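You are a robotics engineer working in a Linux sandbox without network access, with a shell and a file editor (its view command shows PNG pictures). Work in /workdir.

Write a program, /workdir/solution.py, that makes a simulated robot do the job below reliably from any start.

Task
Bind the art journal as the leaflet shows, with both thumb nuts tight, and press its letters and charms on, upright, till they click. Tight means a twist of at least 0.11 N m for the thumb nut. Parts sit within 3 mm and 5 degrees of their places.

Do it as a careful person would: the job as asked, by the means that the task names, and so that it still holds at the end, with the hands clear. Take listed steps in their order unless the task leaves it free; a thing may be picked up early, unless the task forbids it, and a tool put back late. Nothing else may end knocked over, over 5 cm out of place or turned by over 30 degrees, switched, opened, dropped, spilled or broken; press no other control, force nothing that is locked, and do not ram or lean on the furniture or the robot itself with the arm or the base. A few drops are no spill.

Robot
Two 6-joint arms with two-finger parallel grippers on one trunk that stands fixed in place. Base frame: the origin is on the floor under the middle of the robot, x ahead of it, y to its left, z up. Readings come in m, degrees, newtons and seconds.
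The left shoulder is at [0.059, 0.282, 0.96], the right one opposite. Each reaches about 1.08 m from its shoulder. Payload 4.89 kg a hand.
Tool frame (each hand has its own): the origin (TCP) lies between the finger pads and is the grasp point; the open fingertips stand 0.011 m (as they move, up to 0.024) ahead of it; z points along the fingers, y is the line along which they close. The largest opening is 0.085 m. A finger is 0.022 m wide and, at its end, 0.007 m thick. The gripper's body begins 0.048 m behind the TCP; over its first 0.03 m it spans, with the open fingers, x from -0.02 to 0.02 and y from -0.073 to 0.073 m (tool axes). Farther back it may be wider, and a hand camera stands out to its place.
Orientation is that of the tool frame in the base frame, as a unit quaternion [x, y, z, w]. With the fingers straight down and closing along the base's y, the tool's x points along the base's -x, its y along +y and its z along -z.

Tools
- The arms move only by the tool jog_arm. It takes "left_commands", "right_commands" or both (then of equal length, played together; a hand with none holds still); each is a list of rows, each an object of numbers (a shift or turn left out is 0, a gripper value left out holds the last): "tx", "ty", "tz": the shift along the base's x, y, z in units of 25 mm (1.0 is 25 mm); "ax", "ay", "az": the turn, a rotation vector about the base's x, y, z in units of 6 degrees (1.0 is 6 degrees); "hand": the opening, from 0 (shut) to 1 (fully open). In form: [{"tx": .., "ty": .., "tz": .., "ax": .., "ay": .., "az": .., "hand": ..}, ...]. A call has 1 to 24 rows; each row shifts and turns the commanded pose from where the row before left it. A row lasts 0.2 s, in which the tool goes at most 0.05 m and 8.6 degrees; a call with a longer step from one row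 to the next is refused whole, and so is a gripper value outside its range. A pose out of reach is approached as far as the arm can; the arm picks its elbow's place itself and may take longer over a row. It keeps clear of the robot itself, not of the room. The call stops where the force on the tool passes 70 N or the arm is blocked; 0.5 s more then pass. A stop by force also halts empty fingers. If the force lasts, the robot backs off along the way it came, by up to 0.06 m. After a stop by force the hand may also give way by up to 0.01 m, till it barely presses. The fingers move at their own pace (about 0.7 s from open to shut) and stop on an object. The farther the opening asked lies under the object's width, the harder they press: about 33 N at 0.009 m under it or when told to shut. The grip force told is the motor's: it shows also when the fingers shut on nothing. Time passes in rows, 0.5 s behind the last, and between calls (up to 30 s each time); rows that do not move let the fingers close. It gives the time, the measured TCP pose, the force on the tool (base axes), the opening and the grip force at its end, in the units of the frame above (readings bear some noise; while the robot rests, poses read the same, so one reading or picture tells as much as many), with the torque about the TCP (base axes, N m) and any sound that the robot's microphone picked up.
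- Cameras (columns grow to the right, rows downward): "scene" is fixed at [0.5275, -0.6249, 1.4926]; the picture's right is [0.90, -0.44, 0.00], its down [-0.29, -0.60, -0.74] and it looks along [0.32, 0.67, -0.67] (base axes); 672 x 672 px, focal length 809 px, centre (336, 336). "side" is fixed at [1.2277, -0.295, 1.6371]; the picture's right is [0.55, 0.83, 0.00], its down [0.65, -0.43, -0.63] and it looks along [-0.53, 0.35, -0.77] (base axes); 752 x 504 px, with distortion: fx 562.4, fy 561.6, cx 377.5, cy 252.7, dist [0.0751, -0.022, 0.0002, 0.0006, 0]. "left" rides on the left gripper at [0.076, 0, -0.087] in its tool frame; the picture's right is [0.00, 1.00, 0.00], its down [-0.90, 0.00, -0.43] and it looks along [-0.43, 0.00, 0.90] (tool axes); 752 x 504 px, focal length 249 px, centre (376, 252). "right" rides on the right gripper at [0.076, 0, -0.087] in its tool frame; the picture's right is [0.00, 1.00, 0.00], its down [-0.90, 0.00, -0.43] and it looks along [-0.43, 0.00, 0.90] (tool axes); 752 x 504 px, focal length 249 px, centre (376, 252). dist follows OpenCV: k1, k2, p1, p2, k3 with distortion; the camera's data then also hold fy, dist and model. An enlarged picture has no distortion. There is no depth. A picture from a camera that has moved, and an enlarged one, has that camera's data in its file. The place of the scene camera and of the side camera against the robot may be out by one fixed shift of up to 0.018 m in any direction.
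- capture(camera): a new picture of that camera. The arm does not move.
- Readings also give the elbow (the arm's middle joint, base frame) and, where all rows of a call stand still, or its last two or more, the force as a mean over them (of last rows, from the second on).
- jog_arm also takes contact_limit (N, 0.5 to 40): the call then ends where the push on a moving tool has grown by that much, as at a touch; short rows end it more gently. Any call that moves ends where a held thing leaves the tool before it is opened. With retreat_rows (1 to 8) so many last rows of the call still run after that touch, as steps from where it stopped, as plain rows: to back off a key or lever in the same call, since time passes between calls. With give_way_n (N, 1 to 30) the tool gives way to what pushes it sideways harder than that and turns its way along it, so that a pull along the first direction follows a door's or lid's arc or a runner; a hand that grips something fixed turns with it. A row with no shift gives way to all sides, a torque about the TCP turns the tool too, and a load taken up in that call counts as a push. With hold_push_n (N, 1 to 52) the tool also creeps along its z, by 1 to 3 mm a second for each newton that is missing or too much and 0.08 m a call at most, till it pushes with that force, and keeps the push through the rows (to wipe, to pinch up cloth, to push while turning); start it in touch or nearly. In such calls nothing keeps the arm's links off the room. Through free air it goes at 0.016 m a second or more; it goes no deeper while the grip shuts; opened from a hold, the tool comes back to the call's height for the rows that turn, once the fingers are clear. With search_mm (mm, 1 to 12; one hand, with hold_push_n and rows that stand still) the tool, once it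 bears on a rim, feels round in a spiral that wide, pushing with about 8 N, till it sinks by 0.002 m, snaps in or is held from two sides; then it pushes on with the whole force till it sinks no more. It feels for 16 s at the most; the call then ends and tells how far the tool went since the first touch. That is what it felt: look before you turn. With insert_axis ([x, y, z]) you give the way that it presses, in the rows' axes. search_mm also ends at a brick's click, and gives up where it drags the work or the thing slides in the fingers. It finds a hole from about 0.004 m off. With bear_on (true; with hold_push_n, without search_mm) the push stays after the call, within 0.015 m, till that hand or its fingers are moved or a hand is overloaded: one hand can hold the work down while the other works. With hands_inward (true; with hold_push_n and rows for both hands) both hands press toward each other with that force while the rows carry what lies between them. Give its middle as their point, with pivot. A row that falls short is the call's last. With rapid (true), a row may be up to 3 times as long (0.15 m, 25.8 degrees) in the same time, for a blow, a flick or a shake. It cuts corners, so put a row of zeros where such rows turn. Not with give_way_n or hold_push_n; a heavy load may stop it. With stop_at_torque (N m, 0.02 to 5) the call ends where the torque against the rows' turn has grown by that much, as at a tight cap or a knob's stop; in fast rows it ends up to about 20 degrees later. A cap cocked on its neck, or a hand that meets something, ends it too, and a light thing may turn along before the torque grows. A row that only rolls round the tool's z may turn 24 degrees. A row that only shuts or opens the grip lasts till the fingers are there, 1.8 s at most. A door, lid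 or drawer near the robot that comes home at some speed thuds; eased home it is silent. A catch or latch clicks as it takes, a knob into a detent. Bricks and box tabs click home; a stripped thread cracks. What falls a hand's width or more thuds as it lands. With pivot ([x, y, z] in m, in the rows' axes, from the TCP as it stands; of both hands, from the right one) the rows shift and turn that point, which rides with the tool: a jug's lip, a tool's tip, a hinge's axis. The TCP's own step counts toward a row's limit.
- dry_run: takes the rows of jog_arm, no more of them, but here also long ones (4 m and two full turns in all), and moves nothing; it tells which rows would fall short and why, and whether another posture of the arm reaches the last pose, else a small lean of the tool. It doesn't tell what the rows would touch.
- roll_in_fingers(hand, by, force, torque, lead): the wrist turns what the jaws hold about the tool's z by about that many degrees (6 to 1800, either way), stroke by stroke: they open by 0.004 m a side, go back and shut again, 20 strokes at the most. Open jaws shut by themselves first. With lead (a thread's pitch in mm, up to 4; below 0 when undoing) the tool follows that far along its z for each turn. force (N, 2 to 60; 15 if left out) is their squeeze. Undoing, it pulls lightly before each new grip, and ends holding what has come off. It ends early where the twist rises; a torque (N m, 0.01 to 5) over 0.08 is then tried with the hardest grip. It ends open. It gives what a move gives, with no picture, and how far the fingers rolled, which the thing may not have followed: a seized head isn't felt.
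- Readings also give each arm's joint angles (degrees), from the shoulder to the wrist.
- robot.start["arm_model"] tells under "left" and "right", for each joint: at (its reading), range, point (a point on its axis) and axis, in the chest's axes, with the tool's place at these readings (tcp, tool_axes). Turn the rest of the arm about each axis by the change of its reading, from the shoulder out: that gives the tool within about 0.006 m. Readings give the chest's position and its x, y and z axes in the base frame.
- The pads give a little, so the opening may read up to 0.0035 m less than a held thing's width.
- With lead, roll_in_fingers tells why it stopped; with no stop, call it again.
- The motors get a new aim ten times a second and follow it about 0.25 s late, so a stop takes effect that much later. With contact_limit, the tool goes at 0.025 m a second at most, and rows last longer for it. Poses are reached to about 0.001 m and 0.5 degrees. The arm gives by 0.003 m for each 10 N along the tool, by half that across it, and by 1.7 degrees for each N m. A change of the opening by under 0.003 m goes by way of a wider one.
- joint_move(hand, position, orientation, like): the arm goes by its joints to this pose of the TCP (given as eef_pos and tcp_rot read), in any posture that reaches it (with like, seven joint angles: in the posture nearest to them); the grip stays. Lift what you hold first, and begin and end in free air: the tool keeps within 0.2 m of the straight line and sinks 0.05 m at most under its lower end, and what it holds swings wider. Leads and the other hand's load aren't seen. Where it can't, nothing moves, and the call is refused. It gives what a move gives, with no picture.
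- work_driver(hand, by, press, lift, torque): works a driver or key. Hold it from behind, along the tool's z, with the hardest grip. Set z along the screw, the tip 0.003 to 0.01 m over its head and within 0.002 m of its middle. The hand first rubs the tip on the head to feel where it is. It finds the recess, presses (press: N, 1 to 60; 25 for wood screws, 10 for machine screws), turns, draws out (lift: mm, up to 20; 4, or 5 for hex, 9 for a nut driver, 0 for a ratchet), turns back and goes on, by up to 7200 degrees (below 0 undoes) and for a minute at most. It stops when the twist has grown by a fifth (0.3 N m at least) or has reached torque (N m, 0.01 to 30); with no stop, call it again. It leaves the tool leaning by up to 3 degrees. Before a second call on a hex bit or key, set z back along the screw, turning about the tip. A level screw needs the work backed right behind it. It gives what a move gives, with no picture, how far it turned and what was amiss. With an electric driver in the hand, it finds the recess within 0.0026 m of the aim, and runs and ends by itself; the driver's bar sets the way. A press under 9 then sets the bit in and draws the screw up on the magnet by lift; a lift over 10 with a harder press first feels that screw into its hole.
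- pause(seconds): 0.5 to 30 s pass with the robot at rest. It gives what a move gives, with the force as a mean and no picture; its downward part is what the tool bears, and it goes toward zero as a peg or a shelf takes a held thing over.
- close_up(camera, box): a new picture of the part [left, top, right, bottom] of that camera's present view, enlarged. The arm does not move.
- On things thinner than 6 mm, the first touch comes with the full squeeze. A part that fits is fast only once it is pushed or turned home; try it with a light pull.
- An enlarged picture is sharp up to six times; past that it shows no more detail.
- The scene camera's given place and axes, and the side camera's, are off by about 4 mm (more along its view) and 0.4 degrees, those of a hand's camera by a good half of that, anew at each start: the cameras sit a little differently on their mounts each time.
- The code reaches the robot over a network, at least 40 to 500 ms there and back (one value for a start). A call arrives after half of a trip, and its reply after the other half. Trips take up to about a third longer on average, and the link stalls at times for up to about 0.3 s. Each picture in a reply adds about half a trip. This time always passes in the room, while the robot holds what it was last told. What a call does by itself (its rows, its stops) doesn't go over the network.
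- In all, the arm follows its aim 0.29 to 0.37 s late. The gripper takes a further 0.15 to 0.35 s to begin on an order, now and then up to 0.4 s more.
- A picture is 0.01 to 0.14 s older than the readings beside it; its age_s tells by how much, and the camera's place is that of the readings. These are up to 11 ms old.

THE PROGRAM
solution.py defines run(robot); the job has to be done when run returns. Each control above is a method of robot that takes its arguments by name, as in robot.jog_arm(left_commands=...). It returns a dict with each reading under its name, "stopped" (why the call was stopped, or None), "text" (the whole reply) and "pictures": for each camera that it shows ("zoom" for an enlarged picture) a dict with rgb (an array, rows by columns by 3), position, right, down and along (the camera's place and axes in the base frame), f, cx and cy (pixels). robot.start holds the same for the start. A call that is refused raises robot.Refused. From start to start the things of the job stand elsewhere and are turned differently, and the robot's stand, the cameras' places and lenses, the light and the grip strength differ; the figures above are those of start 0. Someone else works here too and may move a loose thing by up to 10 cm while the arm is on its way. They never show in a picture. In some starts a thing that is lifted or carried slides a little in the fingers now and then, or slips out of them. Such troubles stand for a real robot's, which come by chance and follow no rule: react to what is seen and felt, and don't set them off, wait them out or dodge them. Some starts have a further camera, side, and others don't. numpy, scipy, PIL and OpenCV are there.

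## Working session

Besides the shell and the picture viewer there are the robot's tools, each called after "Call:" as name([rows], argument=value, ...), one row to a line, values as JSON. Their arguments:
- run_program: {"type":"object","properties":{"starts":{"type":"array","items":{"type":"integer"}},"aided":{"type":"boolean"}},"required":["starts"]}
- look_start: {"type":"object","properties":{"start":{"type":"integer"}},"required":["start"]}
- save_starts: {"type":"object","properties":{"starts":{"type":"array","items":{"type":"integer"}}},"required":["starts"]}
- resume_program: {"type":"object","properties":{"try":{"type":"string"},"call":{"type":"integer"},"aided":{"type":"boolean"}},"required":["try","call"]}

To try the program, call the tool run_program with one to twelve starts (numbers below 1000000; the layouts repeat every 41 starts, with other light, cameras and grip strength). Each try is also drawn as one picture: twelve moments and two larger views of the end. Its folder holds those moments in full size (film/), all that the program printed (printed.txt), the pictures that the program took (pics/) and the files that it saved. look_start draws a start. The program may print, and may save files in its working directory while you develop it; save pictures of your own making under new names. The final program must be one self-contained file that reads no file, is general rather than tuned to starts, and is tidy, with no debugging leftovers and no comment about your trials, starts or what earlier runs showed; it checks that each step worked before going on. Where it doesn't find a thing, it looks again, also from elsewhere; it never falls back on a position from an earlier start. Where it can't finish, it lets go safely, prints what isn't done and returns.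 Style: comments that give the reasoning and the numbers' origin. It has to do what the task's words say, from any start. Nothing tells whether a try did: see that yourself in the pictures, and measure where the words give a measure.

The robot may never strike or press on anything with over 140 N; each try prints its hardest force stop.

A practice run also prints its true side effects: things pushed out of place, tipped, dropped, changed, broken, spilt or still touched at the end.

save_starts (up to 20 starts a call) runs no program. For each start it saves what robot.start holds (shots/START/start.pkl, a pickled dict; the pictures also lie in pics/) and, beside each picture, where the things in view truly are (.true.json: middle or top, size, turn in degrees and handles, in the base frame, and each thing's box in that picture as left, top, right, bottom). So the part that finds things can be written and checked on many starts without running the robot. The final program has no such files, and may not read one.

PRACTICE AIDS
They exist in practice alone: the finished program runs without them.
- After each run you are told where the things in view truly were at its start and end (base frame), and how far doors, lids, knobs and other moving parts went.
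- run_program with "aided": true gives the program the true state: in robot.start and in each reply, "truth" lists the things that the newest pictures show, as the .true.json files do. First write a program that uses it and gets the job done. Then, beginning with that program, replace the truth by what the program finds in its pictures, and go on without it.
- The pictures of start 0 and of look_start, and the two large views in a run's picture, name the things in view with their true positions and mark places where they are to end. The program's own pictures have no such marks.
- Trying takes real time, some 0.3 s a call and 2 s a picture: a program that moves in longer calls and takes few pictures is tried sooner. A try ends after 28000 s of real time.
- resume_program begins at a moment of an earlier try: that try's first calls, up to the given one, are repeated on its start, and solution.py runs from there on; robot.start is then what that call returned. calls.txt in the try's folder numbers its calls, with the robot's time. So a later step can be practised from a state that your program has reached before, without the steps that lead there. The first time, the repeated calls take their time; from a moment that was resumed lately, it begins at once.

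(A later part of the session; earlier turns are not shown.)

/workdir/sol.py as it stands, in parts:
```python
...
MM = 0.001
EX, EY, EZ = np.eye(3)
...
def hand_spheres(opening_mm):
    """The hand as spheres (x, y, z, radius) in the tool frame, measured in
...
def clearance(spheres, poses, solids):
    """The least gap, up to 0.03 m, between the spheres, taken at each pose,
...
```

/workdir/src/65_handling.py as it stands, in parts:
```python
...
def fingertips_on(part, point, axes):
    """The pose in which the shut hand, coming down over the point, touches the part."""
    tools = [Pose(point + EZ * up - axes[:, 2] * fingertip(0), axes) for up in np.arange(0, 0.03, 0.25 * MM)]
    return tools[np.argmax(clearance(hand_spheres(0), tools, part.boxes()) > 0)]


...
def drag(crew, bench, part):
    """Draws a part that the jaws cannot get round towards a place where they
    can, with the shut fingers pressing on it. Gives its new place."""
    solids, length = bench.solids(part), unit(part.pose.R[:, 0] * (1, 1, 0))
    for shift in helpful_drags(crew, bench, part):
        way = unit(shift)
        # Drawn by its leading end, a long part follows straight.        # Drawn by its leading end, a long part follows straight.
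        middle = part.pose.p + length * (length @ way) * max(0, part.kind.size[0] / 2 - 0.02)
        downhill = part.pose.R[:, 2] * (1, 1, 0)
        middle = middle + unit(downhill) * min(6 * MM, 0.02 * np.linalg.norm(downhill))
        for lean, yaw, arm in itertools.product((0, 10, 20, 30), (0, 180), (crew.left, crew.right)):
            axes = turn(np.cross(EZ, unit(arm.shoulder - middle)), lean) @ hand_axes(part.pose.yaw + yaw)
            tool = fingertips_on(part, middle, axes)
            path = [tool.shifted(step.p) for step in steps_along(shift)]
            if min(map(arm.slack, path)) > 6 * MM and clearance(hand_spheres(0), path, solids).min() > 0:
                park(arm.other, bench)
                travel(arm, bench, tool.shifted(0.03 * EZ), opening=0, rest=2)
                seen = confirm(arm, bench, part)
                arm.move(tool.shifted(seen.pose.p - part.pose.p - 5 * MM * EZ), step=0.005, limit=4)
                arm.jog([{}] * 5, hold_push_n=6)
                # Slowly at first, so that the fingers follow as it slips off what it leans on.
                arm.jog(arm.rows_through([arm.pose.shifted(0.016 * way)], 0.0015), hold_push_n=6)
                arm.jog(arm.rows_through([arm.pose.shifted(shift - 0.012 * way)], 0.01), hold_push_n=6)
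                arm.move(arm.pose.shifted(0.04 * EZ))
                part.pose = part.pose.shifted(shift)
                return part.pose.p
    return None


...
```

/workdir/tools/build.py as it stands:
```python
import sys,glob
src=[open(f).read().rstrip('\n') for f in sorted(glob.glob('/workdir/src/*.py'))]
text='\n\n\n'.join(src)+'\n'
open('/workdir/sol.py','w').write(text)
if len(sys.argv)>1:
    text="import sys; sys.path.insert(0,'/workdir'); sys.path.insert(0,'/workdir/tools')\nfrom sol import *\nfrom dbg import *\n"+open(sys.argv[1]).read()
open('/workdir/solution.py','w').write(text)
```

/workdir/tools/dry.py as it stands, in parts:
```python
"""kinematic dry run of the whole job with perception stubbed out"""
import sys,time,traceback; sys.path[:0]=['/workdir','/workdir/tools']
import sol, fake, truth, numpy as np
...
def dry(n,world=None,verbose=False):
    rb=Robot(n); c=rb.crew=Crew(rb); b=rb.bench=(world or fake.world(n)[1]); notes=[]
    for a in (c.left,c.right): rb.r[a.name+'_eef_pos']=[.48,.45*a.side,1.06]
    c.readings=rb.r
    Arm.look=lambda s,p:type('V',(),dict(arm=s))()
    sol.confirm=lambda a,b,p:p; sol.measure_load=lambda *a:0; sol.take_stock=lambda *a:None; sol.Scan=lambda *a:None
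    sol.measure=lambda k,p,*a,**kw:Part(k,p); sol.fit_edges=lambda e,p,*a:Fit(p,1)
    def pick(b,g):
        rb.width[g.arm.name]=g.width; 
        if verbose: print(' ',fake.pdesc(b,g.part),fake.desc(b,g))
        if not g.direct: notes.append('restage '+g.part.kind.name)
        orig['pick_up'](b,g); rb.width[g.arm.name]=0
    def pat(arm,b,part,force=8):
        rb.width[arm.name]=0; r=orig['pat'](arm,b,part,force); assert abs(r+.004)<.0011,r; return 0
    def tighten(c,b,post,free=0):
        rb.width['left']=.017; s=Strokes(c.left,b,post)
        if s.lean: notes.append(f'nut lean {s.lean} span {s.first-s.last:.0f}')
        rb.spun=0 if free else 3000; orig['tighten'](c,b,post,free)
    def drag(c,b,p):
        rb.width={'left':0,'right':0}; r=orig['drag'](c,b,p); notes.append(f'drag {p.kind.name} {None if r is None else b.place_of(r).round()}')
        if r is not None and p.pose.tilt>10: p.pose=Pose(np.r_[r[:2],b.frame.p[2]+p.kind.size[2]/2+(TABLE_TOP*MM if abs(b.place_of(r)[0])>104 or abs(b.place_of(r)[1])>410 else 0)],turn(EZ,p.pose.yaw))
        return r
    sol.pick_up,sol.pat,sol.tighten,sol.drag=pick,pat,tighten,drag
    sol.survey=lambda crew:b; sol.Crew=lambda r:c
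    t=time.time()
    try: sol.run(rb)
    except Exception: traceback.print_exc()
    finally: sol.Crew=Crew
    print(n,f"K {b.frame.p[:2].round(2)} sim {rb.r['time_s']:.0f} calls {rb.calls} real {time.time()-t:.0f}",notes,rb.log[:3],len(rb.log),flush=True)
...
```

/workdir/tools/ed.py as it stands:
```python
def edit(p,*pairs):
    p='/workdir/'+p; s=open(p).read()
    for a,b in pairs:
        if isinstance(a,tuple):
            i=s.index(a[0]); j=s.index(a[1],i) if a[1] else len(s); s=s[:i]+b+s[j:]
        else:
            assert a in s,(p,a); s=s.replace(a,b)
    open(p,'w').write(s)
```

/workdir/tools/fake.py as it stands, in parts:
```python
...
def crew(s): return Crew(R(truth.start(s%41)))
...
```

```bash
cd /workdir; cat > /tmp/e1.py <<'E'
import sys; sys.path[:0]=['/workdir/tools']
from ed import edit
edit('src/65_handling.py',
('''        for lean, yaw, arm in itertools.product((0, 10, 20, 30), (0, 180), (crew.left, crew.right)):
''','''        for aside, lean, yaw, arm in itertools.product((0, 4, -4), (0, 10, 20, 30), (0, 180, 90, 270), (crew.left, crew.right)):
'''),
('tool = fingertips_on(part, middle, axes)','tool = fingertips_on(part, middle + aside * MM * np.cross(EZ, length), axes)'),
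('clearance(hand_spheres(0), path, solids).min() > 0:','clearance(hand_spheres(0), path, solids).min() > MM:'))
E
python3 /tmp/e1.py; python3 tools/build.py >/dev/null; sed -i 's/^    sol.survey=lambda crew:b; sol.Crew=lambda r:c/    sol.survey=lambda crew:b; sol.Crew=lambda r:c\n    if verbose: sol.Mishap.__init__=lambda s,t,p,f=sol.Mishap.__init__:(f(s,t,p),print("   MISHAP",t,b.place_of(p).round(),[x.name for x in traceback.extract_stack()[-7:-1]]))[0]/' tools/dry.py; (OMP_NUM_THREADS=1 python3 tools/dry.py 18 2>&1 | grep -v "page") & OMP_NUM_THREADS=1 python3 tools/dry.py 22 5 2>&1  > /tmp/d21; wait; cat /tmp/d21
```

```text
  letter D [-95.1  -2.2   5. ] y54 t0 s0.85 m0.61 l restage c119 yaw9 lean0 o40 in[-3.  0. 22.]
  spacer strip [-39.  232.1   2.2] y163 t0 s0.91 m0.87 l D c27 yaw-17 lean5 o28 in[18.  -0.  25.1]
  spacer strip [ 42.  325.   10.2] y90 t0 s0.72 m0.77 l D c20 yaw90 lean10 o28 in[-0.   0.  19.1]
  spacer strip [  5.2 374.8   9.3] y91 t6 s0.83 m0.80 l D c20 yaw-89 lean0 o28 in[-18.    0.   23.2]
  spacer strip [-87.2 423.6   5.4] y104 t10 s0.77 m0.75 l D c15 yaw-76 lean3 o28 in[ 0.   0.  19.3]
  spacer strip [ 83.4 560.2  -6.8] y79 t0 s0.71 m0.78 l restage c128 yaw79 lean10 o28 in[-60.    0.   34.9]
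  spacer strip [-20.  480.   -6.8] y-0 t0 s0.71 m0.78 l D c26 yaw-0 lean5 o28 in[-18.    0.   25.1]
  front cover [   0.3 -204.7   54. ] y0 t90 s0.63 m0.46 r D c0 yaw0 lean74 o22 in[ 6.8  0.  87.6]
  spine bar [  0.1 105.9  11.5] y-0 t0 s0.91 m0.80 l D c19 yaw0 lean8 o29 in[-18.    0.   19.4]
  thumb nut [-26.   69.9   6. ] y-87 t0 s0.84 m0.73 l D c21 yaw-90 lean0 o26 in[-6.   0.  20.3]
  thumb nut [-52.9 300.    6. ] y102 t0 s0.81 m0.61 l D c26 yaw0 lean15 o26 in[ 0.   0.  23.1]
  letter D [-40. 160.   5.] y45 t0 s0.85 m0.61 l D c5 yaw-45 lean0 o32 in[ 0.  0. 21.]
  letter A [  7.3 191.1   5. ] y94 t0 s0.88 m0.58 l D c15 yaw4 lean5 o32 in[ 3.   0.  21.7]
  letter D [-115.6  225.8    2. ] y176 t91 s0.76 m0.33 l restage c113 yaw-5 lean30 o30 in[-3.   0.  16.4]
   MISHAP the left arm finds no clear way [-88. 223.  57.] ['fetch', 'restage', 'pick', 'pick_up', 'travel', 'route']
Trying again: the left arm finds no clear way.
  letter D [-115.6  225.8    2. ] y176 t91 s0.76 m0.33 l restage c128 yaw-5 lean0 o30 in[-3.   0.  13.8]
  letter D [-30. 220.   5.] y180 t0 s0.76 m0.33 l D c35 yaw90 lean10 o32 in[ 3.   0.  22.4]
  books charm [-95.  -44.9   5. ] y4 t0 s0.87 m0.50 r D c54 yaw4 lean22 o36 in[-0.  0. 25.]
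  heart charm [-100.9   75.9    5. ] y106 t0 s0.87 m0.70 l restage c70 yaw0 lean0 o32 in[ 0.   0.  19.5]
  heart charm [-30. 160.   5.] y90 t0 s0.87 m0.70 l D c52 yaw45 lean22 o32 in[ 3.  0. 24.]
  bear charm [ 67.3 166.    5. ] y4 t0 s0.83 m0.58 l D c32 yaw4 lean15 o50 in[ 0.   0.  22.2]
The journal is bound, and its letters and charms are on.
18 K [0.91 0.01] sim 930 calls 405 real 64 ['restage letter D', 'drag spacer strip [126. 518.  -2.]', 'drag spacer strip [ 83. 560.  -7.]', 'restage spacer strip', 'nut lean 20 span 100', 'restage letter D', 'restage letter D', 'restage heart charm'] [] 0
The journal is bound, and its letters and charms are on.
22 K [0.71 0.01] sim 730 calls 323 real 66 ['drag spine bar [ 92. 175.   3.]', 'restage spacer strip'] [] 0
Stopped: no thumb nut can be found. Not done: the far thumb nut, tightening the near thumb nut again, measuring the cover's studs, the letter D, the letter A, the letter D, the books charm, the heart charm, the bear charm, the last check.
5 K [0.86 0.01] sim 570 calls 259 real 18 ['drag spacer strip [111. 365.  -3.]', 'restage spacer strip'] [] 0
```

```bash
cd /workdir; python3 tools/build.py exp/full.py; cat solution.py | head
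```

```text
import sys; sys.path.insert(0,'/workdir'); sys.path.insert(0,'/workdir/tools')
from sol import *
from dbg import *
import spy
def run(robot): spy.spied(robot)
```

Call:
run_program(starts=[3,4,12,19], aided=true)

```text
start 3: the program ran to its end; ended at 1301 s after 623 calls; force stops 0; side effects: none; picture: runs/021_start3/film.png
truly, at the start (base frame, m): pink journal page middle [0.758, -0.287, 0.843], turned 90.0 degrees; spacer strip middle [0.851, 0.242, 0.798], turned -15.0 degrees; yellow journal page middle [0.758, -0.377, 0.843], turned 90.0 degrees; spacer strip middle [0.759, 0.379, 0.793], turned 48.0 degrees; green journal page middle [0.758, -0.197, 0.843], turned 90.0 degrees; spacer strip middle [0.758, 0.285, 0.799], turned 0.0 degrees; blue journal page middle [0.758, -0.422, 0.843], turned 90.0 degrees; spacer strip middle [0.643, 0.069, 0.782], turned 0.0 degrees; purple journal page middle [0.758, -0.332, 0.843], turned 90.0 degrees; spacer strip middle [0.878, 0.225, 0.794], turned -24.0 degrees; front cover middle [0.758, -0.243, 0.843], turned 90.0 degrees; spine bar middle [0.712, -0.137, 0.792], turned -90.0 degrees; thumb nut middle [0.725, 0.175, 0.795], turned -90.0 degrees; thumb nut middle [0.848, 0.047, 0.795], turned -60.0 degrees; letter tile middle [0.732, 0.137, 0.794], turned -50.0 degrees; letter tile middle [0.681, -0.17, 0.794], turned 161.0 degrees
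truly, at the end (base frame, m): pink journal page middle [0.762, 0.064, 0.815], turned -94.0 degrees; spacer strip middle [0.766, 0.108, 0.808], turned -93.0 degrees; yellow journal page middle [0.762, 0.066, 0.821], turned -94.0 degrees; spacer strip middle [0.765, 0.112, 0.82], turned 87.0 degrees; green journal page middle [0.762, 0.068, 0.827], turned -94.0 degrees; spacer strip middle [0.765, 0.105, 0.801], turned 87.0 degrees; blue journal page middle [0.762, 0.07, 0.833], turned -93.0 degrees; spacer strip middle [0.765, 0.115, 0.825], turned -93.0 degrees; purple journal page middle [0.763, 0.073, 0.839], turned -93.0 degrees; spacer strip middle [0.766, 0.11, 0.813], turned -93.0 degrees; front cover middle [0.763, 0.075, 0.845], turned -93.0 degrees; spine bar middle [0.765, 0.118, 0.834], turned -93.0 degrees; thumb nut middle [0.789, 0.122, 0.795], turned -26.0 degrees; thumb nut middle [0.72, 0.0, 0.825], turned -106.0 degrees; letter tile middle [0.734, 0.138, 0.794], turned -51.0 degrees; letter tile middle [0.682, -0.17, 0.794], turned 160.0 degrees
Trying again: the spacer strip slipped out of the fingers.
Trying again: the spacer strip did not come up with the jaws.
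Trying again: the thumb nut does not go on.
Trying again: the thumb nut slipped out of the fingers.
Trying again: the thumb nut does not go on.
Trying again: the thumb nut is not on its post.
Stopped: no thumb nut can be found. Not done: the near thumb nut, the far thumb nut, tightening the near thumb nut again, measuring the cover's studs, the letter D, the letter A, the letter D, the books charm, the heart charm, the bear charm, the last check.

start 4: the program ran to its end; ended at 1189 s after 571 calls; force stops 0; side effects: none; picture: runs/021_start4/film.png
truly, at the start (base frame, m): pink journal page middle [0.708, -0.187, 0.843], turned 90.0 degrees; spacer strip middle [0.624, 0.385, 0.799], turned 0.0 degrees; yellow journal page middle [0.708, -0.277, 0.843], turned 90.0 degrees; spacer strip middle [0.666, 0.385, 0.799], turned 0.0 degrees; green journal page middle [0.708, -0.097, 0.843], turned 90.0 degrees; spacer strip middle [0.708, 0.385, 0.799], turned 0.0 degrees; blue journal page middle [0.708, -0.322, 0.843], turned 90.0 degrees; spacer strip middle [0.75, 0.385, 0.799], turned 0.0 degrees; purple journal page middle [0.708, -0.232, 0.843], turned 90.0 degrees; spacer strip middle [0.792, 0.385, 0.799], turned 0.0 degrees; front cover middle [0.708, -0.143, 0.843], turned 90.0 degrees; spine bar middle [0.708, 0.166, 0.8], turned -90.0 degrees; thumb nut middle [0.595, 0.006, 0.791], turned 129.0 degrees; thumb nut middle [0.771, 0.222, 0.795], turned -26.0 degrees; letter tile middle [0.635, -0.037, 0.794], turned -80.0 degrees; letter tile middle [0.735, -0.015, 0.794], turned 139.0 degrees
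truly, at the end (base frame, m): pink journal page middle [0.706, 0.06, 0.826], turned -91.0 degrees; spacer strip middle [0.708, 0.104, 0.827], turned 89.0 degrees; yellow journal page middle [0.707, 0.06, 0.833], turned -90.0 degrees; spacer strip middle [0.707, 0.103, 0.852], turned 90.0 degrees; green journal page middle [0.706, 0.06, 0.839], turned -91.0 degrees; spacer strip middle [0.708, 0.104, 0.834], turned -90.0 degrees; blue journal page middle [0.706, 0.06, 0.845], turned -91.0 degrees; spacer strip middle [0.708, 0.104, 0.84], turned -90.0 degrees; purple journal page middle [0.706, 0.06, 0.852], turned -91.0 degrees; spacer strip middle [0.707, 0.103, 0.846], turned -90.0 degrees; front cover middle [0.706, 0.059, 0.859], turned -90.0 degrees; spine bar middle [0.707, 0.104, 0.862], turned -90.0 degrees; thumb nut middle [0.747, 0.104, 0.871], turned -111.0 degrees; thumb nut middle [0.667, 0.104, 0.871], turned -40.0 degrees; letter tile middle [0.656, 0.026, 0.865], turned -91.0 degrees; letter tile middle [0.656, 0.048, 0.864], turned -90.0 degrees
Trying again: the thumb nut does not go on.
Trying again: the thumb nut does not go on.
The journal is bound, and its letters and charms are on.

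start 12: the program ran to its end; ended at 1181 s after 543 calls; force stops 0; side effects: none; picture: runs/021_start12/film.png
truly, at the start (base frame, m): pink journal page middle [0.758, -0.187, 0.843], turned 90.0 degrees; spacer strip middle [0.648, 0.328, 0.788], turned 180.0 degrees; yellow journal page middle [0.758, -0.277, 0.843], turned 90.0 degrees; spacer strip middle [0.812, 0.275, 0.797], turned -105.0 degrees; green journal page middle [0.758, -0.097, 0.843], turned 90.0 degrees; spacer strip middle [0.762, 0.437, 0.799], turned 169.0 degrees; blue journal page middle [0.758, -0.322, 0.843], turned 90.0 degrees; spacer strip middle [0.8, 0.385, 0.799], turned 0.0 degrees; purple journal page middle [0.758, -0.232, 0.843], turned 90.0 degrees; spacer strip middle [0.842, 0.385, 0.799], turned 0.0 degrees; front cover middle [0.758, -0.143, 0.843], turned 90.0 degrees; spine bar middle [0.758, 0.166, 0.8], turned -90.0 degrees; thumb nut middle [0.645, 0.43, 0.789], turned 90.0 degrees; thumb nut middle [0.848, -0.015, 0.795], turned 88.0 degrees; letter tile middle [0.647, 0.157, 0.791], turned -53.0 degrees; letter tile middle [0.682, 0.261, 0.794], turned -111.0 degrees
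truly, at the end (base frame, m): pink journal page middle [0.711, 0.169, 0.819], turned -114.0 degrees; spacer strip middle [0.731, 0.214, 0.836], turned 66.0 degrees; yellow journal page middle [0.711, 0.17, 0.825], turned -114.0 degrees; spacer strip middle [0.73, 0.213, 0.83], turned -114.0 degrees; green journal page middle [0.712, 0.172, 0.831], turned -114.0 degrees; spacer strip middle [0.729, 0.211, 0.824], turned 67.0 degrees; blue journal page middle [0.713, 0.173, 0.838], turned -114.0 degrees; spacer strip middle [0.729, 0.208, 0.811], turned -114.0 degrees; purple journal page middle [0.714, 0.174, 0.844], turned -114.0 degrees; spacer strip middle [0.73, 0.21, 0.817], turned -114.0 degrees; front cover middle [0.715, 0.174, 0.86], turned -113.0 degrees; spine bar middle [0.731, 0.199, 0.864], turned -107.0 degrees; thumb nut middle [0.697, 0.105, 0.828], turned -31.0 degrees; thumb nut middle [0.715, 0.096, 0.828], turned 155.0 degrees; letter tile middle [0.646, 0.157, 0.791], turned -53.0 degrees; letter tile middle [0.728, 0.22, 0.794], turned -90.0 degrees
Trying again: the thumb nut does not go on.
Trying again: the thumb nut is not on its post.
Trying again: the thumb nut slipped out of the fingers.
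Trying again: the thumb nut is not on its post.
Stopped: no thumb nut can be found. Not done: the near thumb nut, the far thumb nut, tightening the near thumb nut again, measuring the cover's studs, the letter D, the letter A, the letter D, the books charm, the heart charm, the bear charm, the last check.

start 19: the program ran to its end; ended at 1444 s after 625 calls; force stops 0; side effects: none; picture: runs/021_start19/film.png
truly, at the start (base frame, m): pink journal page middle [0.858, -0.237, 0.843], turned 90.0 degrees; spacer strip middle [0.777, 0.395, 0.799], turned -5.0 degrees; yellow journal page middle [0.858, -0.327, 0.843], turned 90.0 degrees; spacer strip middle [0.946, 0.27, 0.8], turned 1.0 degrees; green journal page middle [0.858, -0.147, 0.843], turned 90.0 degrees; spacer strip middle [0.81, 0.097, 0.796], turned 100.0 degrees; blue journal page middle [0.858, -0.372, 0.843], turned 90.0 degrees; spacer strip middle [0.9, 0.335, 0.799], turned 0.0 degrees; purple journal page middle [0.858, -0.282, 0.843], turned 90.0 degrees; spacer strip middle [0.974, 0.333, 0.791], turned 16.0 degrees; front cover middle [0.858, -0.193, 0.843], turned 90.0 degrees; spine bar middle [0.875, -0.086, 0.792], turned -88.0 degrees; thumb nut middle [0.825, 0.225, 0.795], turned -90.0 degrees; thumb nut middle [0.833, 0.149, 0.795], turned -81.0 degrees; letter tile middle [0.749, 0.139, 0.792], turned -39.0 degrees; letter tile middle [0.892, -0.113, 0.794], turned -167.0 degrees
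truly, at the end (base frame, m): pink journal page middle [0.857, 0.01, 0.826], turned -90.0 degrees; spacer strip middle [0.859, 0.054, 0.827], turned -90.0 degrees; yellow journal page middle [0.858, 0.01, 0.833], turned -90.0 degrees; spacer strip middle [0.858, 0.053, 0.84], turned 90.0 degrees; green journal page middle [0.858, 0.011, 0.839], turned -90.0 degrees; spacer strip middle [0.858, 0.053, 0.853], turned 90.0 degrees; blue journal page middle [0.857, 0.011, 0.845], turned -91.0 degrees; spacer strip middle [0.859, 0.054, 0.834], turned -90.0 degrees; purple journal page middle [0.858, 0.01, 0.852], turned -90.0 degrees; spacer strip middle [0.858, 0.054, 0.846], turned 90.0 degrees; front cover middle [0.858, 0.009, 0.859], turned -90.0 degrees; spine bar middle [0.858, 0.055, 0.862], turned 90.0 degrees; thumb nut middle [0.818, 0.054, 0.871], turned 63.0 degrees; thumb nut middle [0.898, 0.054, 0.871], turned 58.0 degrees; letter tile middle [0.808, -0.025, 0.864], turned -90.0 degrees; letter tile middle [0.808, -0.003, 0.864], turned -91.0 degrees
Trying again: the green page slipped out of the fingers.
Trying again: the spacer strip is not where it was seen.
Trying again: the fingers do not get round the spine bar.
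Trying again: the spine bar stands on a post.
Trying again: the thumb nut slipped out of the fingers.
The journal is bound, and its letters and charms are on.
```

```bash
cd /workdir
for s in 3 4 12 19; do echo "#### $s"; tail -1 runs/021_start$s/log.txt; done; grep -n "===== screw_nut" -A75 runs/021_start3/log.txt | cut -c1-190 | head -120
```

```text
#### 3
 1300.9 END real 2701 cpu 261
#### 4
 1189.0 END real 2884 cpu 90
#### 12
 1180.8 END real 2512 cpu 247
#### 19
 1443.5 END real 3502 cpu 117
235:  813.2 ===== screw_nut [array([-40,  44])] real 1632
236-  813.2 pick thumb nut [-30.4 215.4   6. ] y95.2 t0.0 s0.76 m0.72 | err[ 0.3  0.1 -0.3] ty0 tt0 -> l D c1 yaw0 lean0 o26 in[ 0.   0.  20.8]
237-  816.1  confirm 98 thumb nut [-30.4 215.5   6. ] y95.2 t0.0 s0.62 m0.73 | err[ 0.3  0.3 -0.3] ty0 tt0
238-  822.6 picked l p[-30.7 215.1  51.8] F[0.1, 0.3, 0.1] T[0.02, 0.01, -0.01] w18.6/42.9
239-  825.6  load [99] moved 3.9 [ 1.6 -0.1 -2.5] [-0.5  2.8 -7.5] thumb nut [-40.6  44.5  98.1] y97.9 t2.7 s0.71 m0.64 | err[-1.8  0.2  1.7] ty-5 tt0
240-  829.4  load [100, 101] moved 0.6 [-0.3 -0.   0.4] [ 0.1 -0.9 -0. ] thumb nut [-40.5  44.4  97.6] y97.9 t1.8 s0.71 m0.66 | err[-0.7  0.2  1.3] ty-5 tt0
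241-  832.2  aligned [-40.3  44.4  92.4] want [-40.   44.   92.5] yaw -0.2 tilt 0.1
242-  833.5  touch l p[-39.5  44.6 108. ] F[-0.4, -0.4, 0.2] T[-0.02, 0.04, -0.01] w18.6/42.8 short [-0.2 -0.1 -4.1]
243-  839.7  STOP stopped in row 2 (left hand): it sank and bears again, or is held from two sides; the commanded pose is now the measured one
244-  839.7  push 2 False l p[-38.8  45.2 107.9] F[0.1, -2.2, 1.5] T[0.06, 0.03, 0.01] w18.6/42.8 yaw -13
245-  843.8  load [102, 103] moved 0.5 [ 0.   0.  -0.1] [-0.   2.3  0. ] thumb nut [-40.3  43.5  95.9] y90.1 t2.5 s0.77 m0.72 | err[-1.5  0.2  1.5] ty-13 tt1
246-  846.2  aligned [-39.7  44.1  92.6] want [-40.   44.   92.5] yaw 0.1 tilt 0.4
247-  847.5  touch l p[-40.1  44.7 108.5] F[0.2, 0.3, -2.3] T[0.11, 0.08, 0.03] w18.6/43.1 short [ 0.1 -0.3 -4.5]
248-  852.9  STOP stopped in row 2 (left hand): it sank and bears again, or is held from two sides; the commanded pose is now the measured one
249-  852.9  push 2 False l p[-41.1  46.  108.1] F[1.5, -2.4, 0.6] T[-0.05, -0.03, 0.0] w18.6/42.6 yaw -12
250-  855.8  load [104, 105] moved 0.3 [ 0. -0. -0.] [ 0.  2. -0.] thumb nut [-39.8  44.2  96.5] y90.1 t1.8 s0.75 m0.73 | err[-1.  -0.1  1.1] ty-13 tt0
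251-  858.5  aligned [-40.7  44.   92.5] want [-40.   44.   92.5] yaw 0.1 tilt 0.2
252-  859.6  touch l p[-41.5  44.9 110.1] F[-0.4, 0.3, 1.0] T[0.02, 0.0, 0.0] w18.6/42.8 short [ 0.1 -0.4 -6.2]
253-  865.8  STOP stopped in row 2 (left hand): it sank and bears again, or is held from two sides; the commanded pose is now the measured one
254-  865.8  push 2 False l p[-40.3  45.4 107.6] F[-0.9, -0.6, 0.8] T[0.03, 0.05, -0.01] w18.6/42.5 yaw -12
255-  867.2  load [106, 107] moved 0.4 [-0.1 -0.   0. ] [ 0.1  1.7 -0. ] thumb nut [-39.3  44.8  94.7] y90.4 t2.2 s0.78 m0.66 | err[-1.5 -0.5  1.3] ty-13 tt1
256-  870.0  aligned [-39.4  44.1  92.7] want [-40.   44.   92.5] yaw -0.1 tilt 0.2
257-  871.3  touch l p[-41.   45.  107.7] F[0.3, 0.3, 1.4] T[0.01, 0.0, -0.03] w18.6/42.7 short [ 0.  -0.3 -3.6]
258-  876.3  STOP stopped in row 2 (left hand): it sank and bears again, or is held from two sides; the commanded pose is now the measured one
259-  876.3  push 2 False l p[-42.1  45.7 107.6] F[2.2, -0.4, -0.5] T[0.06, 0.01, 0.01] w18.6/42.8 yaw -13
260-  877.7  MISHAP the thumb nut does not go on [-40.   44.   89.5] view 107 l p[-41.8  45.8 114.3] F[-0.7, -1.0, -0.3] T[-0.03, 0.02, 0.01] w18.6/42.8 r p[ -44.3 -125.9  160.9] F[-0.4, -0.
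261-  878.8 set_down thumb nut
262-  883.8  touch l p[-11.  120.3  26.9] F[-1.1, 0.7, 1.6] T[0.01, 0.0, -0.01] w18.6/42.7 short [-0.6  0.3 -4.4]
263-  887.0 set at [-10. 120.   6.] l p[-17.3 122.2  72. ] F[-0.4, -0.3, -0.1] T[0.0, -0.04, 0.01] w28.2/0.2 lean 8
264-  897.6 stock views [108, 109, 110] missing []
265-  897.6     letter D [ 92.1 153.9   5. ] y-119.5 t0.0 s0.93 m0.54 | err[115.8 -24.3  -0.4] ty39 tt0
266-  897.6     heart charm [ 45.7 106.1   5. ] y157.4 t0.0 s0.83 m0.59
267-  897.6     thumb nut [91.7 87.   6. ] y17.0 t0.0 s0.77 m0.75 | err[-0.6 -0.3 -0.4] ty30 tt0
268-  897.6     thumb nut [ -8.5 119.4   6. ] y85.5 t0.0 s0.85 m0.60 | err[ 0.3  0.2 -0.3] ty-14 tt0
269-  897.6 pick thumb nut [ -8.5 119.4   6. ] y85.5 t0.0 s0.85 m0.60 | err[ 0.3  0.2 -0.3] ty-14 tt0 -> l D c0 yaw0 lean0 o26 in[ 0.   0.  20.3]
270-  903.1  confirm 111 thumb nut [ -8.3 119.4   6. ] y85.6 t0.0 s0.62 m0.71 | err[ 0.4  0.1 -0.3] ty-14 tt0
271-  909.6 picked l p[ -9.1 119.5  51.6] F[-0.2, 0.1, -0.7] T[-0.01, 0.0, -0.01] w18.1/42.7
272-  911.7  STOP stopped in row 7 (left hand): the held thing left the tool; the commanded pose is now the measured one
273-  911.7  MISHAP the thumb nut slipped out of the fingers [-28.7  69.5 104.5] view 111 l p[-29.1  69.5 125.4] F[0.4, 1.4, 0.0] T[-0.04, -0.01, 0.0] w0.0/34.3 r p[-278.5 -409.6  270.1] F[-
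274-  920.0 stock views [112, 113, 114] missing []
275-  920.0     thumb nut [ 29.8 129.8   6. ] y92.5 t0.0 s0.80 m0.64 | err[ 0.5 -0.4 -0.4] ty71 tt180
276-  920.0 pick thumb nut [91.6 86.9  6. ] y17.1 t0.0 s0.80 m0.73 | err[-0.7 -0.4 -0.4] ty30 tt0 -> l D c10 yaw15 lean5 o26 in[ 0.   0.  21.2]
277-  926.5  confirm 115 thumb nut [92.  86.8  6. ] y17.0 t0.0 s0.61 m0.76 | err[-0.2 -0.4 -0.4] ty30 tt0
278-  933.2 picked l p[89.4 85.9 51.9] F[0.9, 0.3, 0.5] T[0.01, -0.03, 0.01] w17.4/42.2
279-  936.1  load [116] moved 3.9 [ 2.4 -0.  -2.4] [-1.5  2.2 -1.2] thumb nut [-43.2  43.9  97.6] y1.4 t2.5 s0.95 m0.67 | err[-2.4 -0.4  2.2] ty21 tt0
280-  940.0  load [117, 118] moved 1.7 [-1.  -0.   1.3] [ 0.3 -0.8 -0. ] thumb nut [-41.8  44.1  96.4] y1.4 t1.7 s0.83 m0.72 | err[-1.   0.8  1. ] ty21 tt0
281-  942.6  aligned [-39.8  43.8  93.2] want [-40.   44.   92.5] yaw -0.0 tilt 0.1
282-  943.9  touch l p[-41.5  44.8 108.1] F[0.5, -0.1, -3.9] T[0.07, 0.03, -0.01] w17.4/43.0 short [ 0.1 -0.4 -3.2]
283-  951.7  STOP stopped in row 2 (left hand): it sank and bears again, or is held from two sides; the commanded pose is now the measured one
284-  951.7  push 2 False l p[-42.4  45.4 108.1] F[0.8, -0.7, 0.3] T[0.0, -0.02, 0.01] w17.4/43.1 yaw -3
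285-  954.4  load [119, 120] moved 0.6 [ 0.2 -0.1 -0.3] [ 0.   1.4 -0. ] thumb nut [-40.6  45.1  95.5] y0.1 t0.7 s0.92 m0.69 | err[-0.8 -0.2  1.1] ty19 tt1
286-  958.5  aligned [-40.2  43.6  92.4] want [-40.   44.   92.5] yaw 0.1 tilt 0.1
287-  959.7  touch l p[-41.6  45.3 108.4] F[0.4, -0.4, -3.4] T[0.06, 0.17, -0.06] w17.4/43.0 short [-0.4 -1.1 -4.6]
288-  967.5  STOP stopped in row 2 (left hand): it sank and bears again, or is held from two sides; the commanded pose is now the measured one
289-  967.5  push 2 False l p[-42.7  45.1 107.9] F[0.8, 0.3, 0.9] T[-0.01, -0.03, -0.02] w17.4/42.6 yaw -3
290-  968.9  load [121, 122] moved 0.6 [-0.3  0.   0.3] [-0.1  1.   0. ] thumb nut [-40.8  44.6  94.6] y0.3 t0.7 s0.87 m0.74 | err[-1.   0.4  0.3] ty20 tt1
291-  971.3  aligned [-39.5  44.2  92.8] want [-40.   44.   92.5] yaw 0.2 tilt 0.2
292-  972.6  touch l p[-42.2  45.1 108.2] F[-0.7, 0.0, -2.1] T[0.09, 0.1, 0.02] w17.4/42.5 short [ 0.2 -0.2 -3.8]
293-  977.9  STOP stopped in row 2 (left hand): it sank and bears again, or is held from two sides; the commanded pose is now the measured one
294-  977.9  push 2 False l p[-44.5  46.2 108.6] F[0.8, -0.4, 1.7] T[0.0, 0.01, 0.0] w17.4/42.6 yaw -3
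295-  980.7  load [123, 124] moved 0.1 [ 0.  0. -0.] [-0.   0.6 -0. ] thumb nut [-39.9  44.5  95.6] y-0.2 t0.7 s0.89 m0.73 | err[-1.1  0.2  1.2] ty19 tt1
296-  984.6  aligned [-39.6  44.6  92.3] want [-40.   44.   92.5] yaw 0.3 tilt 0.2
297-  985.7  touch l p[-42.4  45.2 111.5] F[-0.3, 0.1, 0.8] T[-0.02, -0.01, -0.02] w17.4/42.9 short [ 0.1  0.  -7.6]
298- 1001.5  push 2 True l p[-34.   50.9 107.7] F[0.0, -1.8, 6.1] T[-0.05, 0.02, -0.03] w17.4/42.3 yaw -3
299- 1002.9  MISHAP the thumb nut does not go on [-40.   44.   89.5] view 124 l p[-33.9  52.  109.3] F[0.5, -0.6, -2.2] T[0.0, 0.13, -0.02] w17.4/43.1 r p[ -43.9 -125.7  161.2] F[0.4, 0.8, 0
300- 1004.2 set_down thumb nut
301- 1009.9  touch l p[-32.7 330.   27.5] F[-0.2, 0.5, 1.5] T[0.05, -0.02, 0.0] w17.4/43.0 short [-0.1  0.7 -4.6]
302- 1012.9 set at [-30. 330.   6.] l p[-40.3 330.5  71.3] F[-0.4, 0.5, 0.2] T[0.01, -0.01, 0.01] w27.2/0.0 lean 10
303- 1023.9 stock views [125, 126, 127] missing ['heart charm']
304- 1023.9     thumb nut [-29.2 328.8   6. ] y-6.8 t0.0 s0.87 m0.58 | err[-0.5 -0.5 -0.3] ty19 tt0
305- 1023.9     thumb nut [ 29.8 154.5   6. ] y21.6 t0.0 s0.61 m0.57 | err[ 0.5 -0.7 -0.4] ty64 tt180
306- 1023.9 pick thumb nut [-29.2 328.8   6. ] y-6.8 t0.0 s0.87 m0.58 | err[-0.5 -0.5 -0.3] ty19 tt0 -> l D c0 yaw0 lean0 o26 in[ 0.   0.  20.3]
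307- 1034.5  confirm 128 thumb nut [-29.2 329.    6. ] y-6.9 t0.0 s0.67 m0.72 | err[-0.5 -0.3 -0.3] ty19 tt0
308- 1041.1 picked l p[-28.3 328.7  51.3] F[0.1, 0.5, 0.0] T[0.03, 0.0, -0.01] w17.5/43.2
309- 1044.5  load [129] moved 2.9 [ 1.5 -0.2 -1.9] [ 0.1  2.7 -0.7] thumb nut [-41.4  43.1  97.2] y0.5 t2.4 s0.88 m0.57 | err[-1.5 -0.2  1.8] ty29 tt0
310- 1046.5  aligned [-39.3  44.7  92. ] want [-40.   44.   92.5] yaw -0.1 tilt 0.3
```

View /workdir/runs/021_start3/film.png

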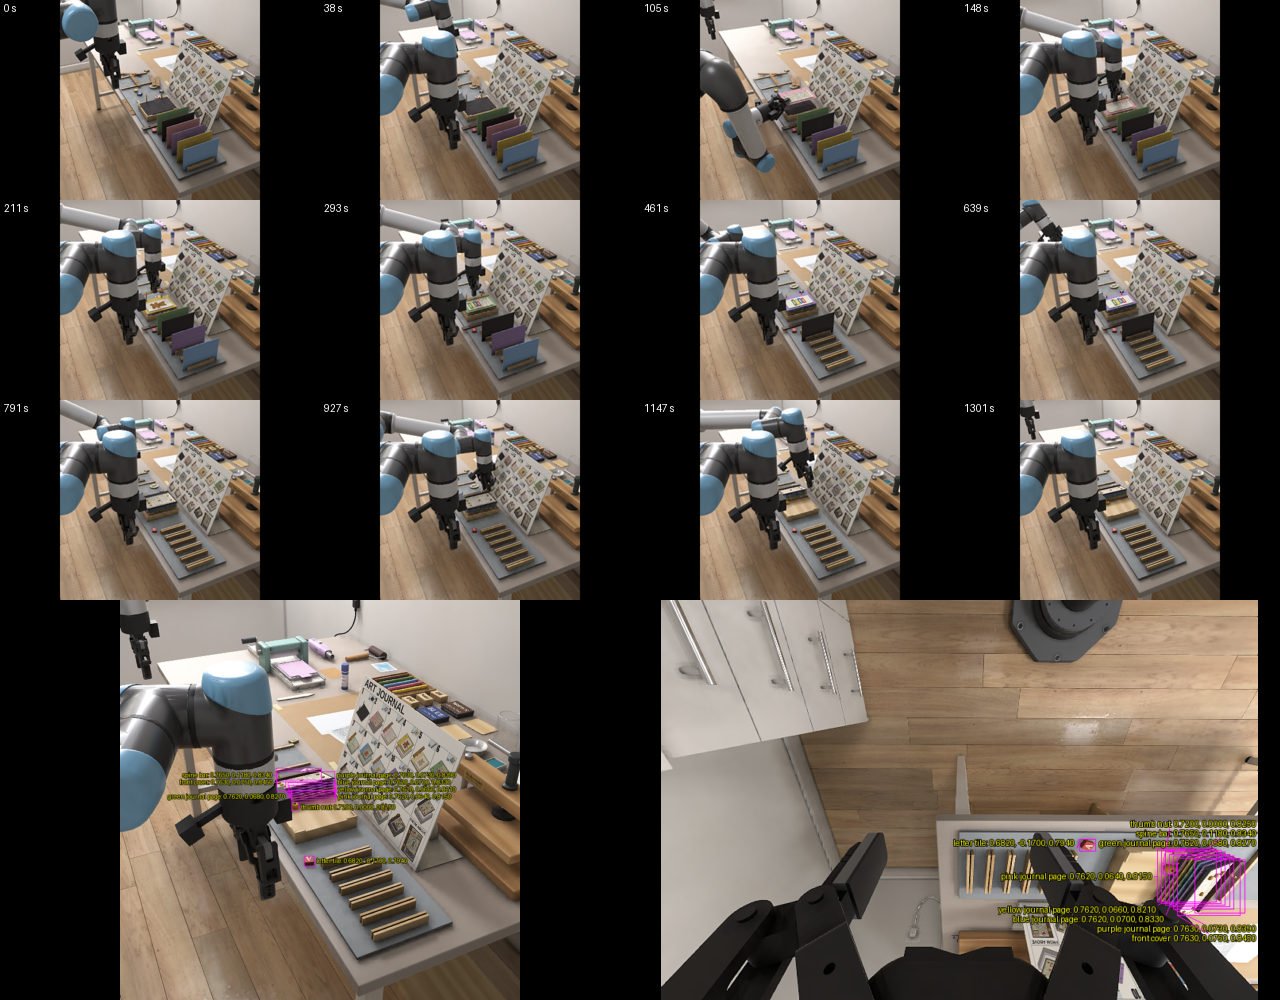

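```bash
cd /workdir; sed -n 310,345p runs/021_start3/log.txt | cut -c1-175; echo; echo "#### 12"; grep -n "===== screw_nut" -A70 runs/021_start12/log.txt | grep -v "STOP stopped in row 2 (left hand): it sank" | cut -c5-175 | head -70
```

```text
 1046.5  aligned [-39.3  44.7  92. ] want [-40.   44.   92.5] yaw -0.1 tilt 0.3
 1047.9 felt on [-39.2  44.7  84.1] mouth [-40.   44.   89.5]
 1049.7 push 5 True l p[-38.5  43.2  96.5] F[-0.5, -0.7, 0.1] T[-0.03, 0.01, 0.05] w17.5/42.9 yaw -34
 1051.2 strokes lean 0 145 -185
 1058.8 MISHAP the thumb nut is not on its post [-40.   44.   80.5] view 129 l p[-40.5  44.  134.3] F[-0.5, 0.0, 0.7] T[0.02, -0.03, 0.0] w26.6/0.1 r p[-277.9 -409.7  270.9] F
 1071.5 stock views [130, 131, 132] missing ['letter D', 'heart charm', 'thumb nut']
 1071.5     letter A [ -76.5 -129.     5.8] y-109.2 t0.0 s0.91 m0.54 | err[-0.6  0.7  0.5] ty250 tt0
 1104.0 stock views [133, 134, 135, 136, 137, 138, 139, 140] missing ['letter D', 'heart charm', 'thumb nut']
 1104.0     letter A [ -76.2 -129.7    5. ] y-108.8 t0.0 s0.94 m0.60 | err[-0.4 -0.  -0.3] ty250 tt0
 1104.0     letter D [-23.6 177.4   5. ] y39.2 t0.0 s0.65 m0.34 | err[ 0.1 -0.9 -0.3] ty39 tt0
 1129.0 stock views [141, 142] missing ['letter D', 'heart charm', 'thumb nut']
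 1156.7 stock views [143, 144, 145, 146, 147, 148, 149, 150] missing ['letter D', 'heart charm', 'thumb nut']
 1182.7 stock views [151, 152] missing ['letter D', 'heart charm', 'thumb nut']
 1210.8 stock views [153, 154, 155, 156, 157, 158, 159, 160] missing ['letter D', 'heart charm', 'thumb nut']
 1210.8     letter D [-23.5 177.3   5. ] y39.5 t0.0 s0.66 m0.33 | err[ 0.2 -1.  -0.3] ty39 tt0
 1236.8 stock views [161, 162] missing ['letter D', 'heart charm', 'thumb nut']
 1264.5 stock views [163, 164, 165, 166, 167, 168, 169, 170] missing ['letter D', 'heart charm', 'thumb nut']
 1291.4 stock views [171, 172] missing ['letter D', 'heart charm', 'thumb nut']
 1300.9 END real 2701 cpu 261

#### 12
  685.2 ===== screw_nut [array([-40,  44])] real 1442
  685.2 pick thumb nut [ 90. -75.   6.] y-141.7 t0.0 s0.75 m0.65 | err[-0.2 -0.2 -0.2] ty178 tt0 -> l D c5 yaw-45 lean0 o26 in[ 0.   0.  20.3]
  689.6  confirm 85 thumb nut [ 90.6 -75.2   6. ] y-141.7 t0.0 s0.61 m0.24 | err[ 0.4 -0.3 -0.2] ty178 tt0
  696.2 picked l p[ 90.4 -75.3  50.2] F[-0.4, 0.5, -0.2] T[0.0, 0.01, -0.05] w18.5/43.8
  700.4  load [86] moved 2.2 [ 1.   0.1 -1.4] [-1.1  2.3 -1.4] thumb nut [-40.8  43.9  97.3] y-88.5 t2.3 s0.74 m0.67 | err[-0.9 -0.2  1.2] ty230 tt1
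  702.5  aligned [-40.7  43.9  92. ] want [-40.   44.   92.5] yaw 0.1 tilt 0.5
  703.6  touch l p[-40.   44.  109.2] F[-0.7, 0.6, 1.1] T[-0.02, 0.01, 0.02] w18.5/43.5 short [-0.5  0.1 -7.3]
  710.0  push 2 False l p[-41.1  44.4 106.3] F[0.6, -0.4, 0.6] T[0.06, 0.01, 0.0] w18.5/44.0 yaw 5
  715.0  load [87, 88] moved 0.6 [-0.3  0.   0.2] [-0.1  1.8 -0. ] thumb nut [-41.   44.4  94.8] y-90.0 t1.8 s0.67 m0.67 | err[-1.1  0.4  0.7] ty228 tt0
  717.7  aligned [-40.6  43.9  93.3] want [-40.   44.   92.5] yaw 0.1 tilt 0.3
  719.0  touch l p[-41.5  44.4 106.3] F[1.0, -0.9, 1.0] T[0.13, 0.08, 0.01] w18.5/43.8 short [ 0.3 -0.2 -3. ]
  726.2  push 2 False l p[-40.5  44.1 106. ] F[-0.6, -0.9, 0.2] T[0.03, 0.15, -0.03] w18.5/44.0 yaw 6
  728.3  push 6 True l p[-40.5  44.  105.9] F[-6.5, 0.6, 14.6] T[0.06, 0.18, 0.03] w18.5/43.4 yaw 6
  732.5  load [89, 90] moved 1.0 [ 0.1 -0.1 -0.1] [-0.2  5.4  0. ] thumb nut [-39.4  44.3  95.8] y-90.3 t5.2 s0.71 m0.62 | err[-1.6  0.2  1.6] ty226 tt4
  736.9  aligned [-40.2  44.6  92.4] want [-40.   44.   92.5] yaw 0.3 tilt 0.1
  738.2  touch l p[-42.4  44.8 109.1] F[0.2, -0.3, -0.1] T[0.01, 0.0, 0.03] w18.8/43.7 short [-0.1  0.  -6.9]
  747.7  push 2 False l p[-43.7  44.4 106. ] F[1.9, -0.9, 0.5] T[0.06, 0.0, 0.0] w18.8/44.0 yaw 6
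  750.5  load [91, 92] moved 1.0 [ 0.1 -0.  -0.1] [ 0.1  5.  -0. ] thumb nut [-39.8  43.9  95.7] y-90.3 t4.9 s0.69 m0.64 | err[-0.9 -0.1  0.6] ty223 tt4
  753.5  aligned [-40.8  43.7  93.1] want [-40.   44.   92.5] yaw 0.1 tilt 0.2
  754.8  touch l p[-44.6  44.  108.1] F[0.1, -0.2, 0.4] T[0.08, -0.06, 0.05] w18.8/43.9 short [ 0.1 -0.1 -5.6]
  763.3  push 2 False l p[-45.   43.8 105.3] F[2.5, -0.6, -1.1] T[0.06, 0.0, -0.01] w18.8/43.9 yaw 6
  765.3  push 6 True l p[-44.1  43.8 105.2] F[-4.7, 0.7, 14.0] T[0.17, 0.0, -0.01] w17.8/43.8 yaw 6
  766.7  MISHAP the thumb nut does not go on [-40.   44.   89.5] view 92 l p[-43.6  43.9 105.7] F[-1.9, -0.8, -1.7] T[0.12, 0.04, 0.0] w17.8/43.8 r p[ -43.6 -125.4  161.5]
  768.2 set_down thumb nut
  773.7  touch l p[-52.3 220.7  26. ] F[-0.8, 0.0, 0.6] T[0.0, 0.02, 0.01] w17.2/43.5 short [-0.1 -0.5 -3.1]
  776.8 set at [-50. 220.   6.] l p[-60.9 220.3  70. ] F[0.4, -0.2, 0.6] T[-0.03, 0.03, 0.04] w27.2/0.0 lean 10
  788.6 stock views [93, 94, 95] missing ['letter D']
  788.6     thumb nut [-52.6 220.3   6. ] y-89.6 t0.0 s0.88 m0.59 | err[-0.6  0.3 -0.1] ty207 tt0
  788.6     heart charm [-99.1 174.    5. ] y-131.0 t0.0 s0.70 m0.42
  788.6 pick thumb nut [-52.6 220.3   6. ] y-89.6 t0.0 s0.88 m0.59 | err[-0.6  0.3 -0.1] ty207 tt0 -> l D c0 yaw0 lean0 o26 in[ 0.   0.  20.3]
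  797.1  confirm 96 thumb nut [-52.3 220.4   6. ] y-89.8 t0.0 s0.66 m0.76 | err[-0.3  0.3 -0.1] ty207 tt0
  804.2 picked l p[-52.1 220.2  50.9] F[0.3, -0.1, -0.2] T[-0.01, -0.02, 0.0] w17.2/43.2
  807.2  load [97] moved 1.5 [ 0.5 -0.1 -0.8] [2.1 2.1 2.3] thumb nut [-41.   43.6  97.1] y-92.4 t3.1 s0.80 m0.56 | err[-0.1 -0.4  0.9] ty204 tt1
  810.9  aligned [-40.3  43.9  91.6] want [-40.   44.   92.5] yaw -0.3 tilt 0.2
  812.2  touch l p[-39.9  43.1 108.4] F[0.1, 0.3, 0.6] T[0.0, -0.02, 0.0] w17.2/43.4 short [-0.2  0.3 -5.2]
  828.7  push 2 False l p[-39.9  43.9  97.6] F[0.7, 0.7, 3.6] T[0.07, 0.01, -0.01] w17.2/44.3 yaw 2
  828.7 felt on [-40.1  44.5  78. ] mouth [-40.   44.   89.5]
  830.5 push 5 True l p[-39.9  43.8  96.7] F[0.4, 0.7, -0.6] T[-0.01, 0.01, -0.01] w17.2/44.1 yaw -38
  832.2 strokes lean 0 155 -180
  840.4 MISHAP the thumb nut is not on its post [-40.   44.   80.5] view 97 l p[-40.1  43.8 134.2] F[0.6, 0.0, 0.7] T[-0.02, -0.01, -0.01] w26.5/0.1 r p[-277.3 -509.8  269
  853.6 stock views [98, 99, 100] missing ['letter D', 'letter A', 'heart charm', 'thumb nut']
  853.6 pick thumb nut [-28.6 319.8   6. ] y86.7 t0.0 s0.85 m0.62 | err[-0.6 -0.2 -0.1] ty198 tt0 -> l D c0 yaw0 lean0 o26 in[ 0.   0.  20.3]
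  869.5  confirm 101 thumb nut [-28.3 320.1   6. ] y86.9 t0.0 s0.68 m0.73 | err[-0.2  0.  -0.1] ty198 tt0
  876.2 picked l p[-28.7 320.1  51.3] F[-1.2, -0.6, 0.1] T[0.03, -0.04, 0.01] w17.3/43.5
  878.6  STOP stopped in row 8 (left hand): the held thing left the tool; the commanded pose is now the measured one
  878.6  MISHAP the thumb nut slipped out of the fingers [-32.4 219.4 112.6] view 101 l p[-32.5 219.3 132.5] F[-0.3, -0.3, 0.8] T[0.03, 0.01, -0.01] w0.0/35.5 r p[-277.5 -
  887.0 stock views [102, 103, 104] missing ['letter D', 'letter A', 'heart charm', 'thumb nut']
  887.0     thumb nut [-53.  372.1  10.3] y-146.3 t37.1 s0.88 m0.66 | err[0.1 0.  0.2] ty161 tt34
  887.0 pick thumb nut [-53.  372.1  10.3] y-146.3 t37.1 s0.88 m0.66 | err[0.1 0.  0.2] ty161 tt34 -> l D c31 yaw-80 lean40 o26 in[ 0.   0.  20.8]
  906.6  confirm 105 thumb nut [-53.  372.   10.3] y-145.9 t37.1 s0.61 m0.70 | err[ 0.1 -0.1  0.2] ty161 tt34
  913.3 picked l p[-50.6 358.9  51.4] F[0.1, 0.4, -0.2] T[-0.02, 0.01, -0.01] w17.2/43.6
  917.8  load [106] moved 0.6 [ 0.5 -0.1 -0.1] [-0.  -0.7 -0. ] thumb nut [-39.8  44.   95.3] y-60.4 t0.6 s0.77 m0.56 | err[-0.9 -0.   1.1] ty254 tt3
  919.8  aligned [-39.9  43.8  92.1] want [-40.   44.   92.5] yaw 0.1 tilt 0.2
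  921.2 felt on [-40.1  43.9  84. ] mouth [-40.   44.   89.5]
  923.1 push 5 True l p[-39.3  43.7  98.3] F[-0.1, -0.4, -0.5] T[0.0, -0.01, 0.0] w17.2/43.3 yaw -33
  924.5 strokes lean 0 155 -180
  932.6 MISHAP the thumb nut is not on its post [-40.   44.   80.5] view 106 l p[-40.5  44.2 135.1] F[0.1, -0.2, -0.4] T[-0.02, 0.01, 0.03] w26.8/0.0 r p[-277.3 -509.5  26
  945.8 stock views [107, 108, 109] missing ['letter D', 'letter A', 'heart charm', 'thumb nut']
  977.0 stock views [110, 111, 112, 113, 114, 115, 116, 117] missing ['letter D', 'letter A', 'heart charm', 'thumb nut']
  977.0     books charm [-110.1  -32.2    3. ] y-150.4 t28.6 s0.80 m0.53
  977.0     letter D [ 15.4 214.3   5. ] y-0.8 t0.0 s0.89 m0.51 | err[45.4 54.2 -0.1] ty0 tt0
 1004.4 stock views [118, 119] missing ['letter D', 'letter A', 'heart charm', 'thumb nut']
 1033.0 stock views [120, 121, 122, 123, 124, 125, 126, 127] missing ['letter D', 'letter A', 'heart charm', 'thumb nut']
 1060.8 stock views [128, 129] missing ['letter D', 'letter A', 'heart charm', 'thumb nut']
 1089.2 stock views [130, 131, 132, 133, 134, 135, 136, 137] missing ['letter D', 'letter A', 'heart charm', 'thumb nut']
 1089.2     books charm [-110.6  -32.4    1.8] y-151.0 t27.9 s0.77 m0.57
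```

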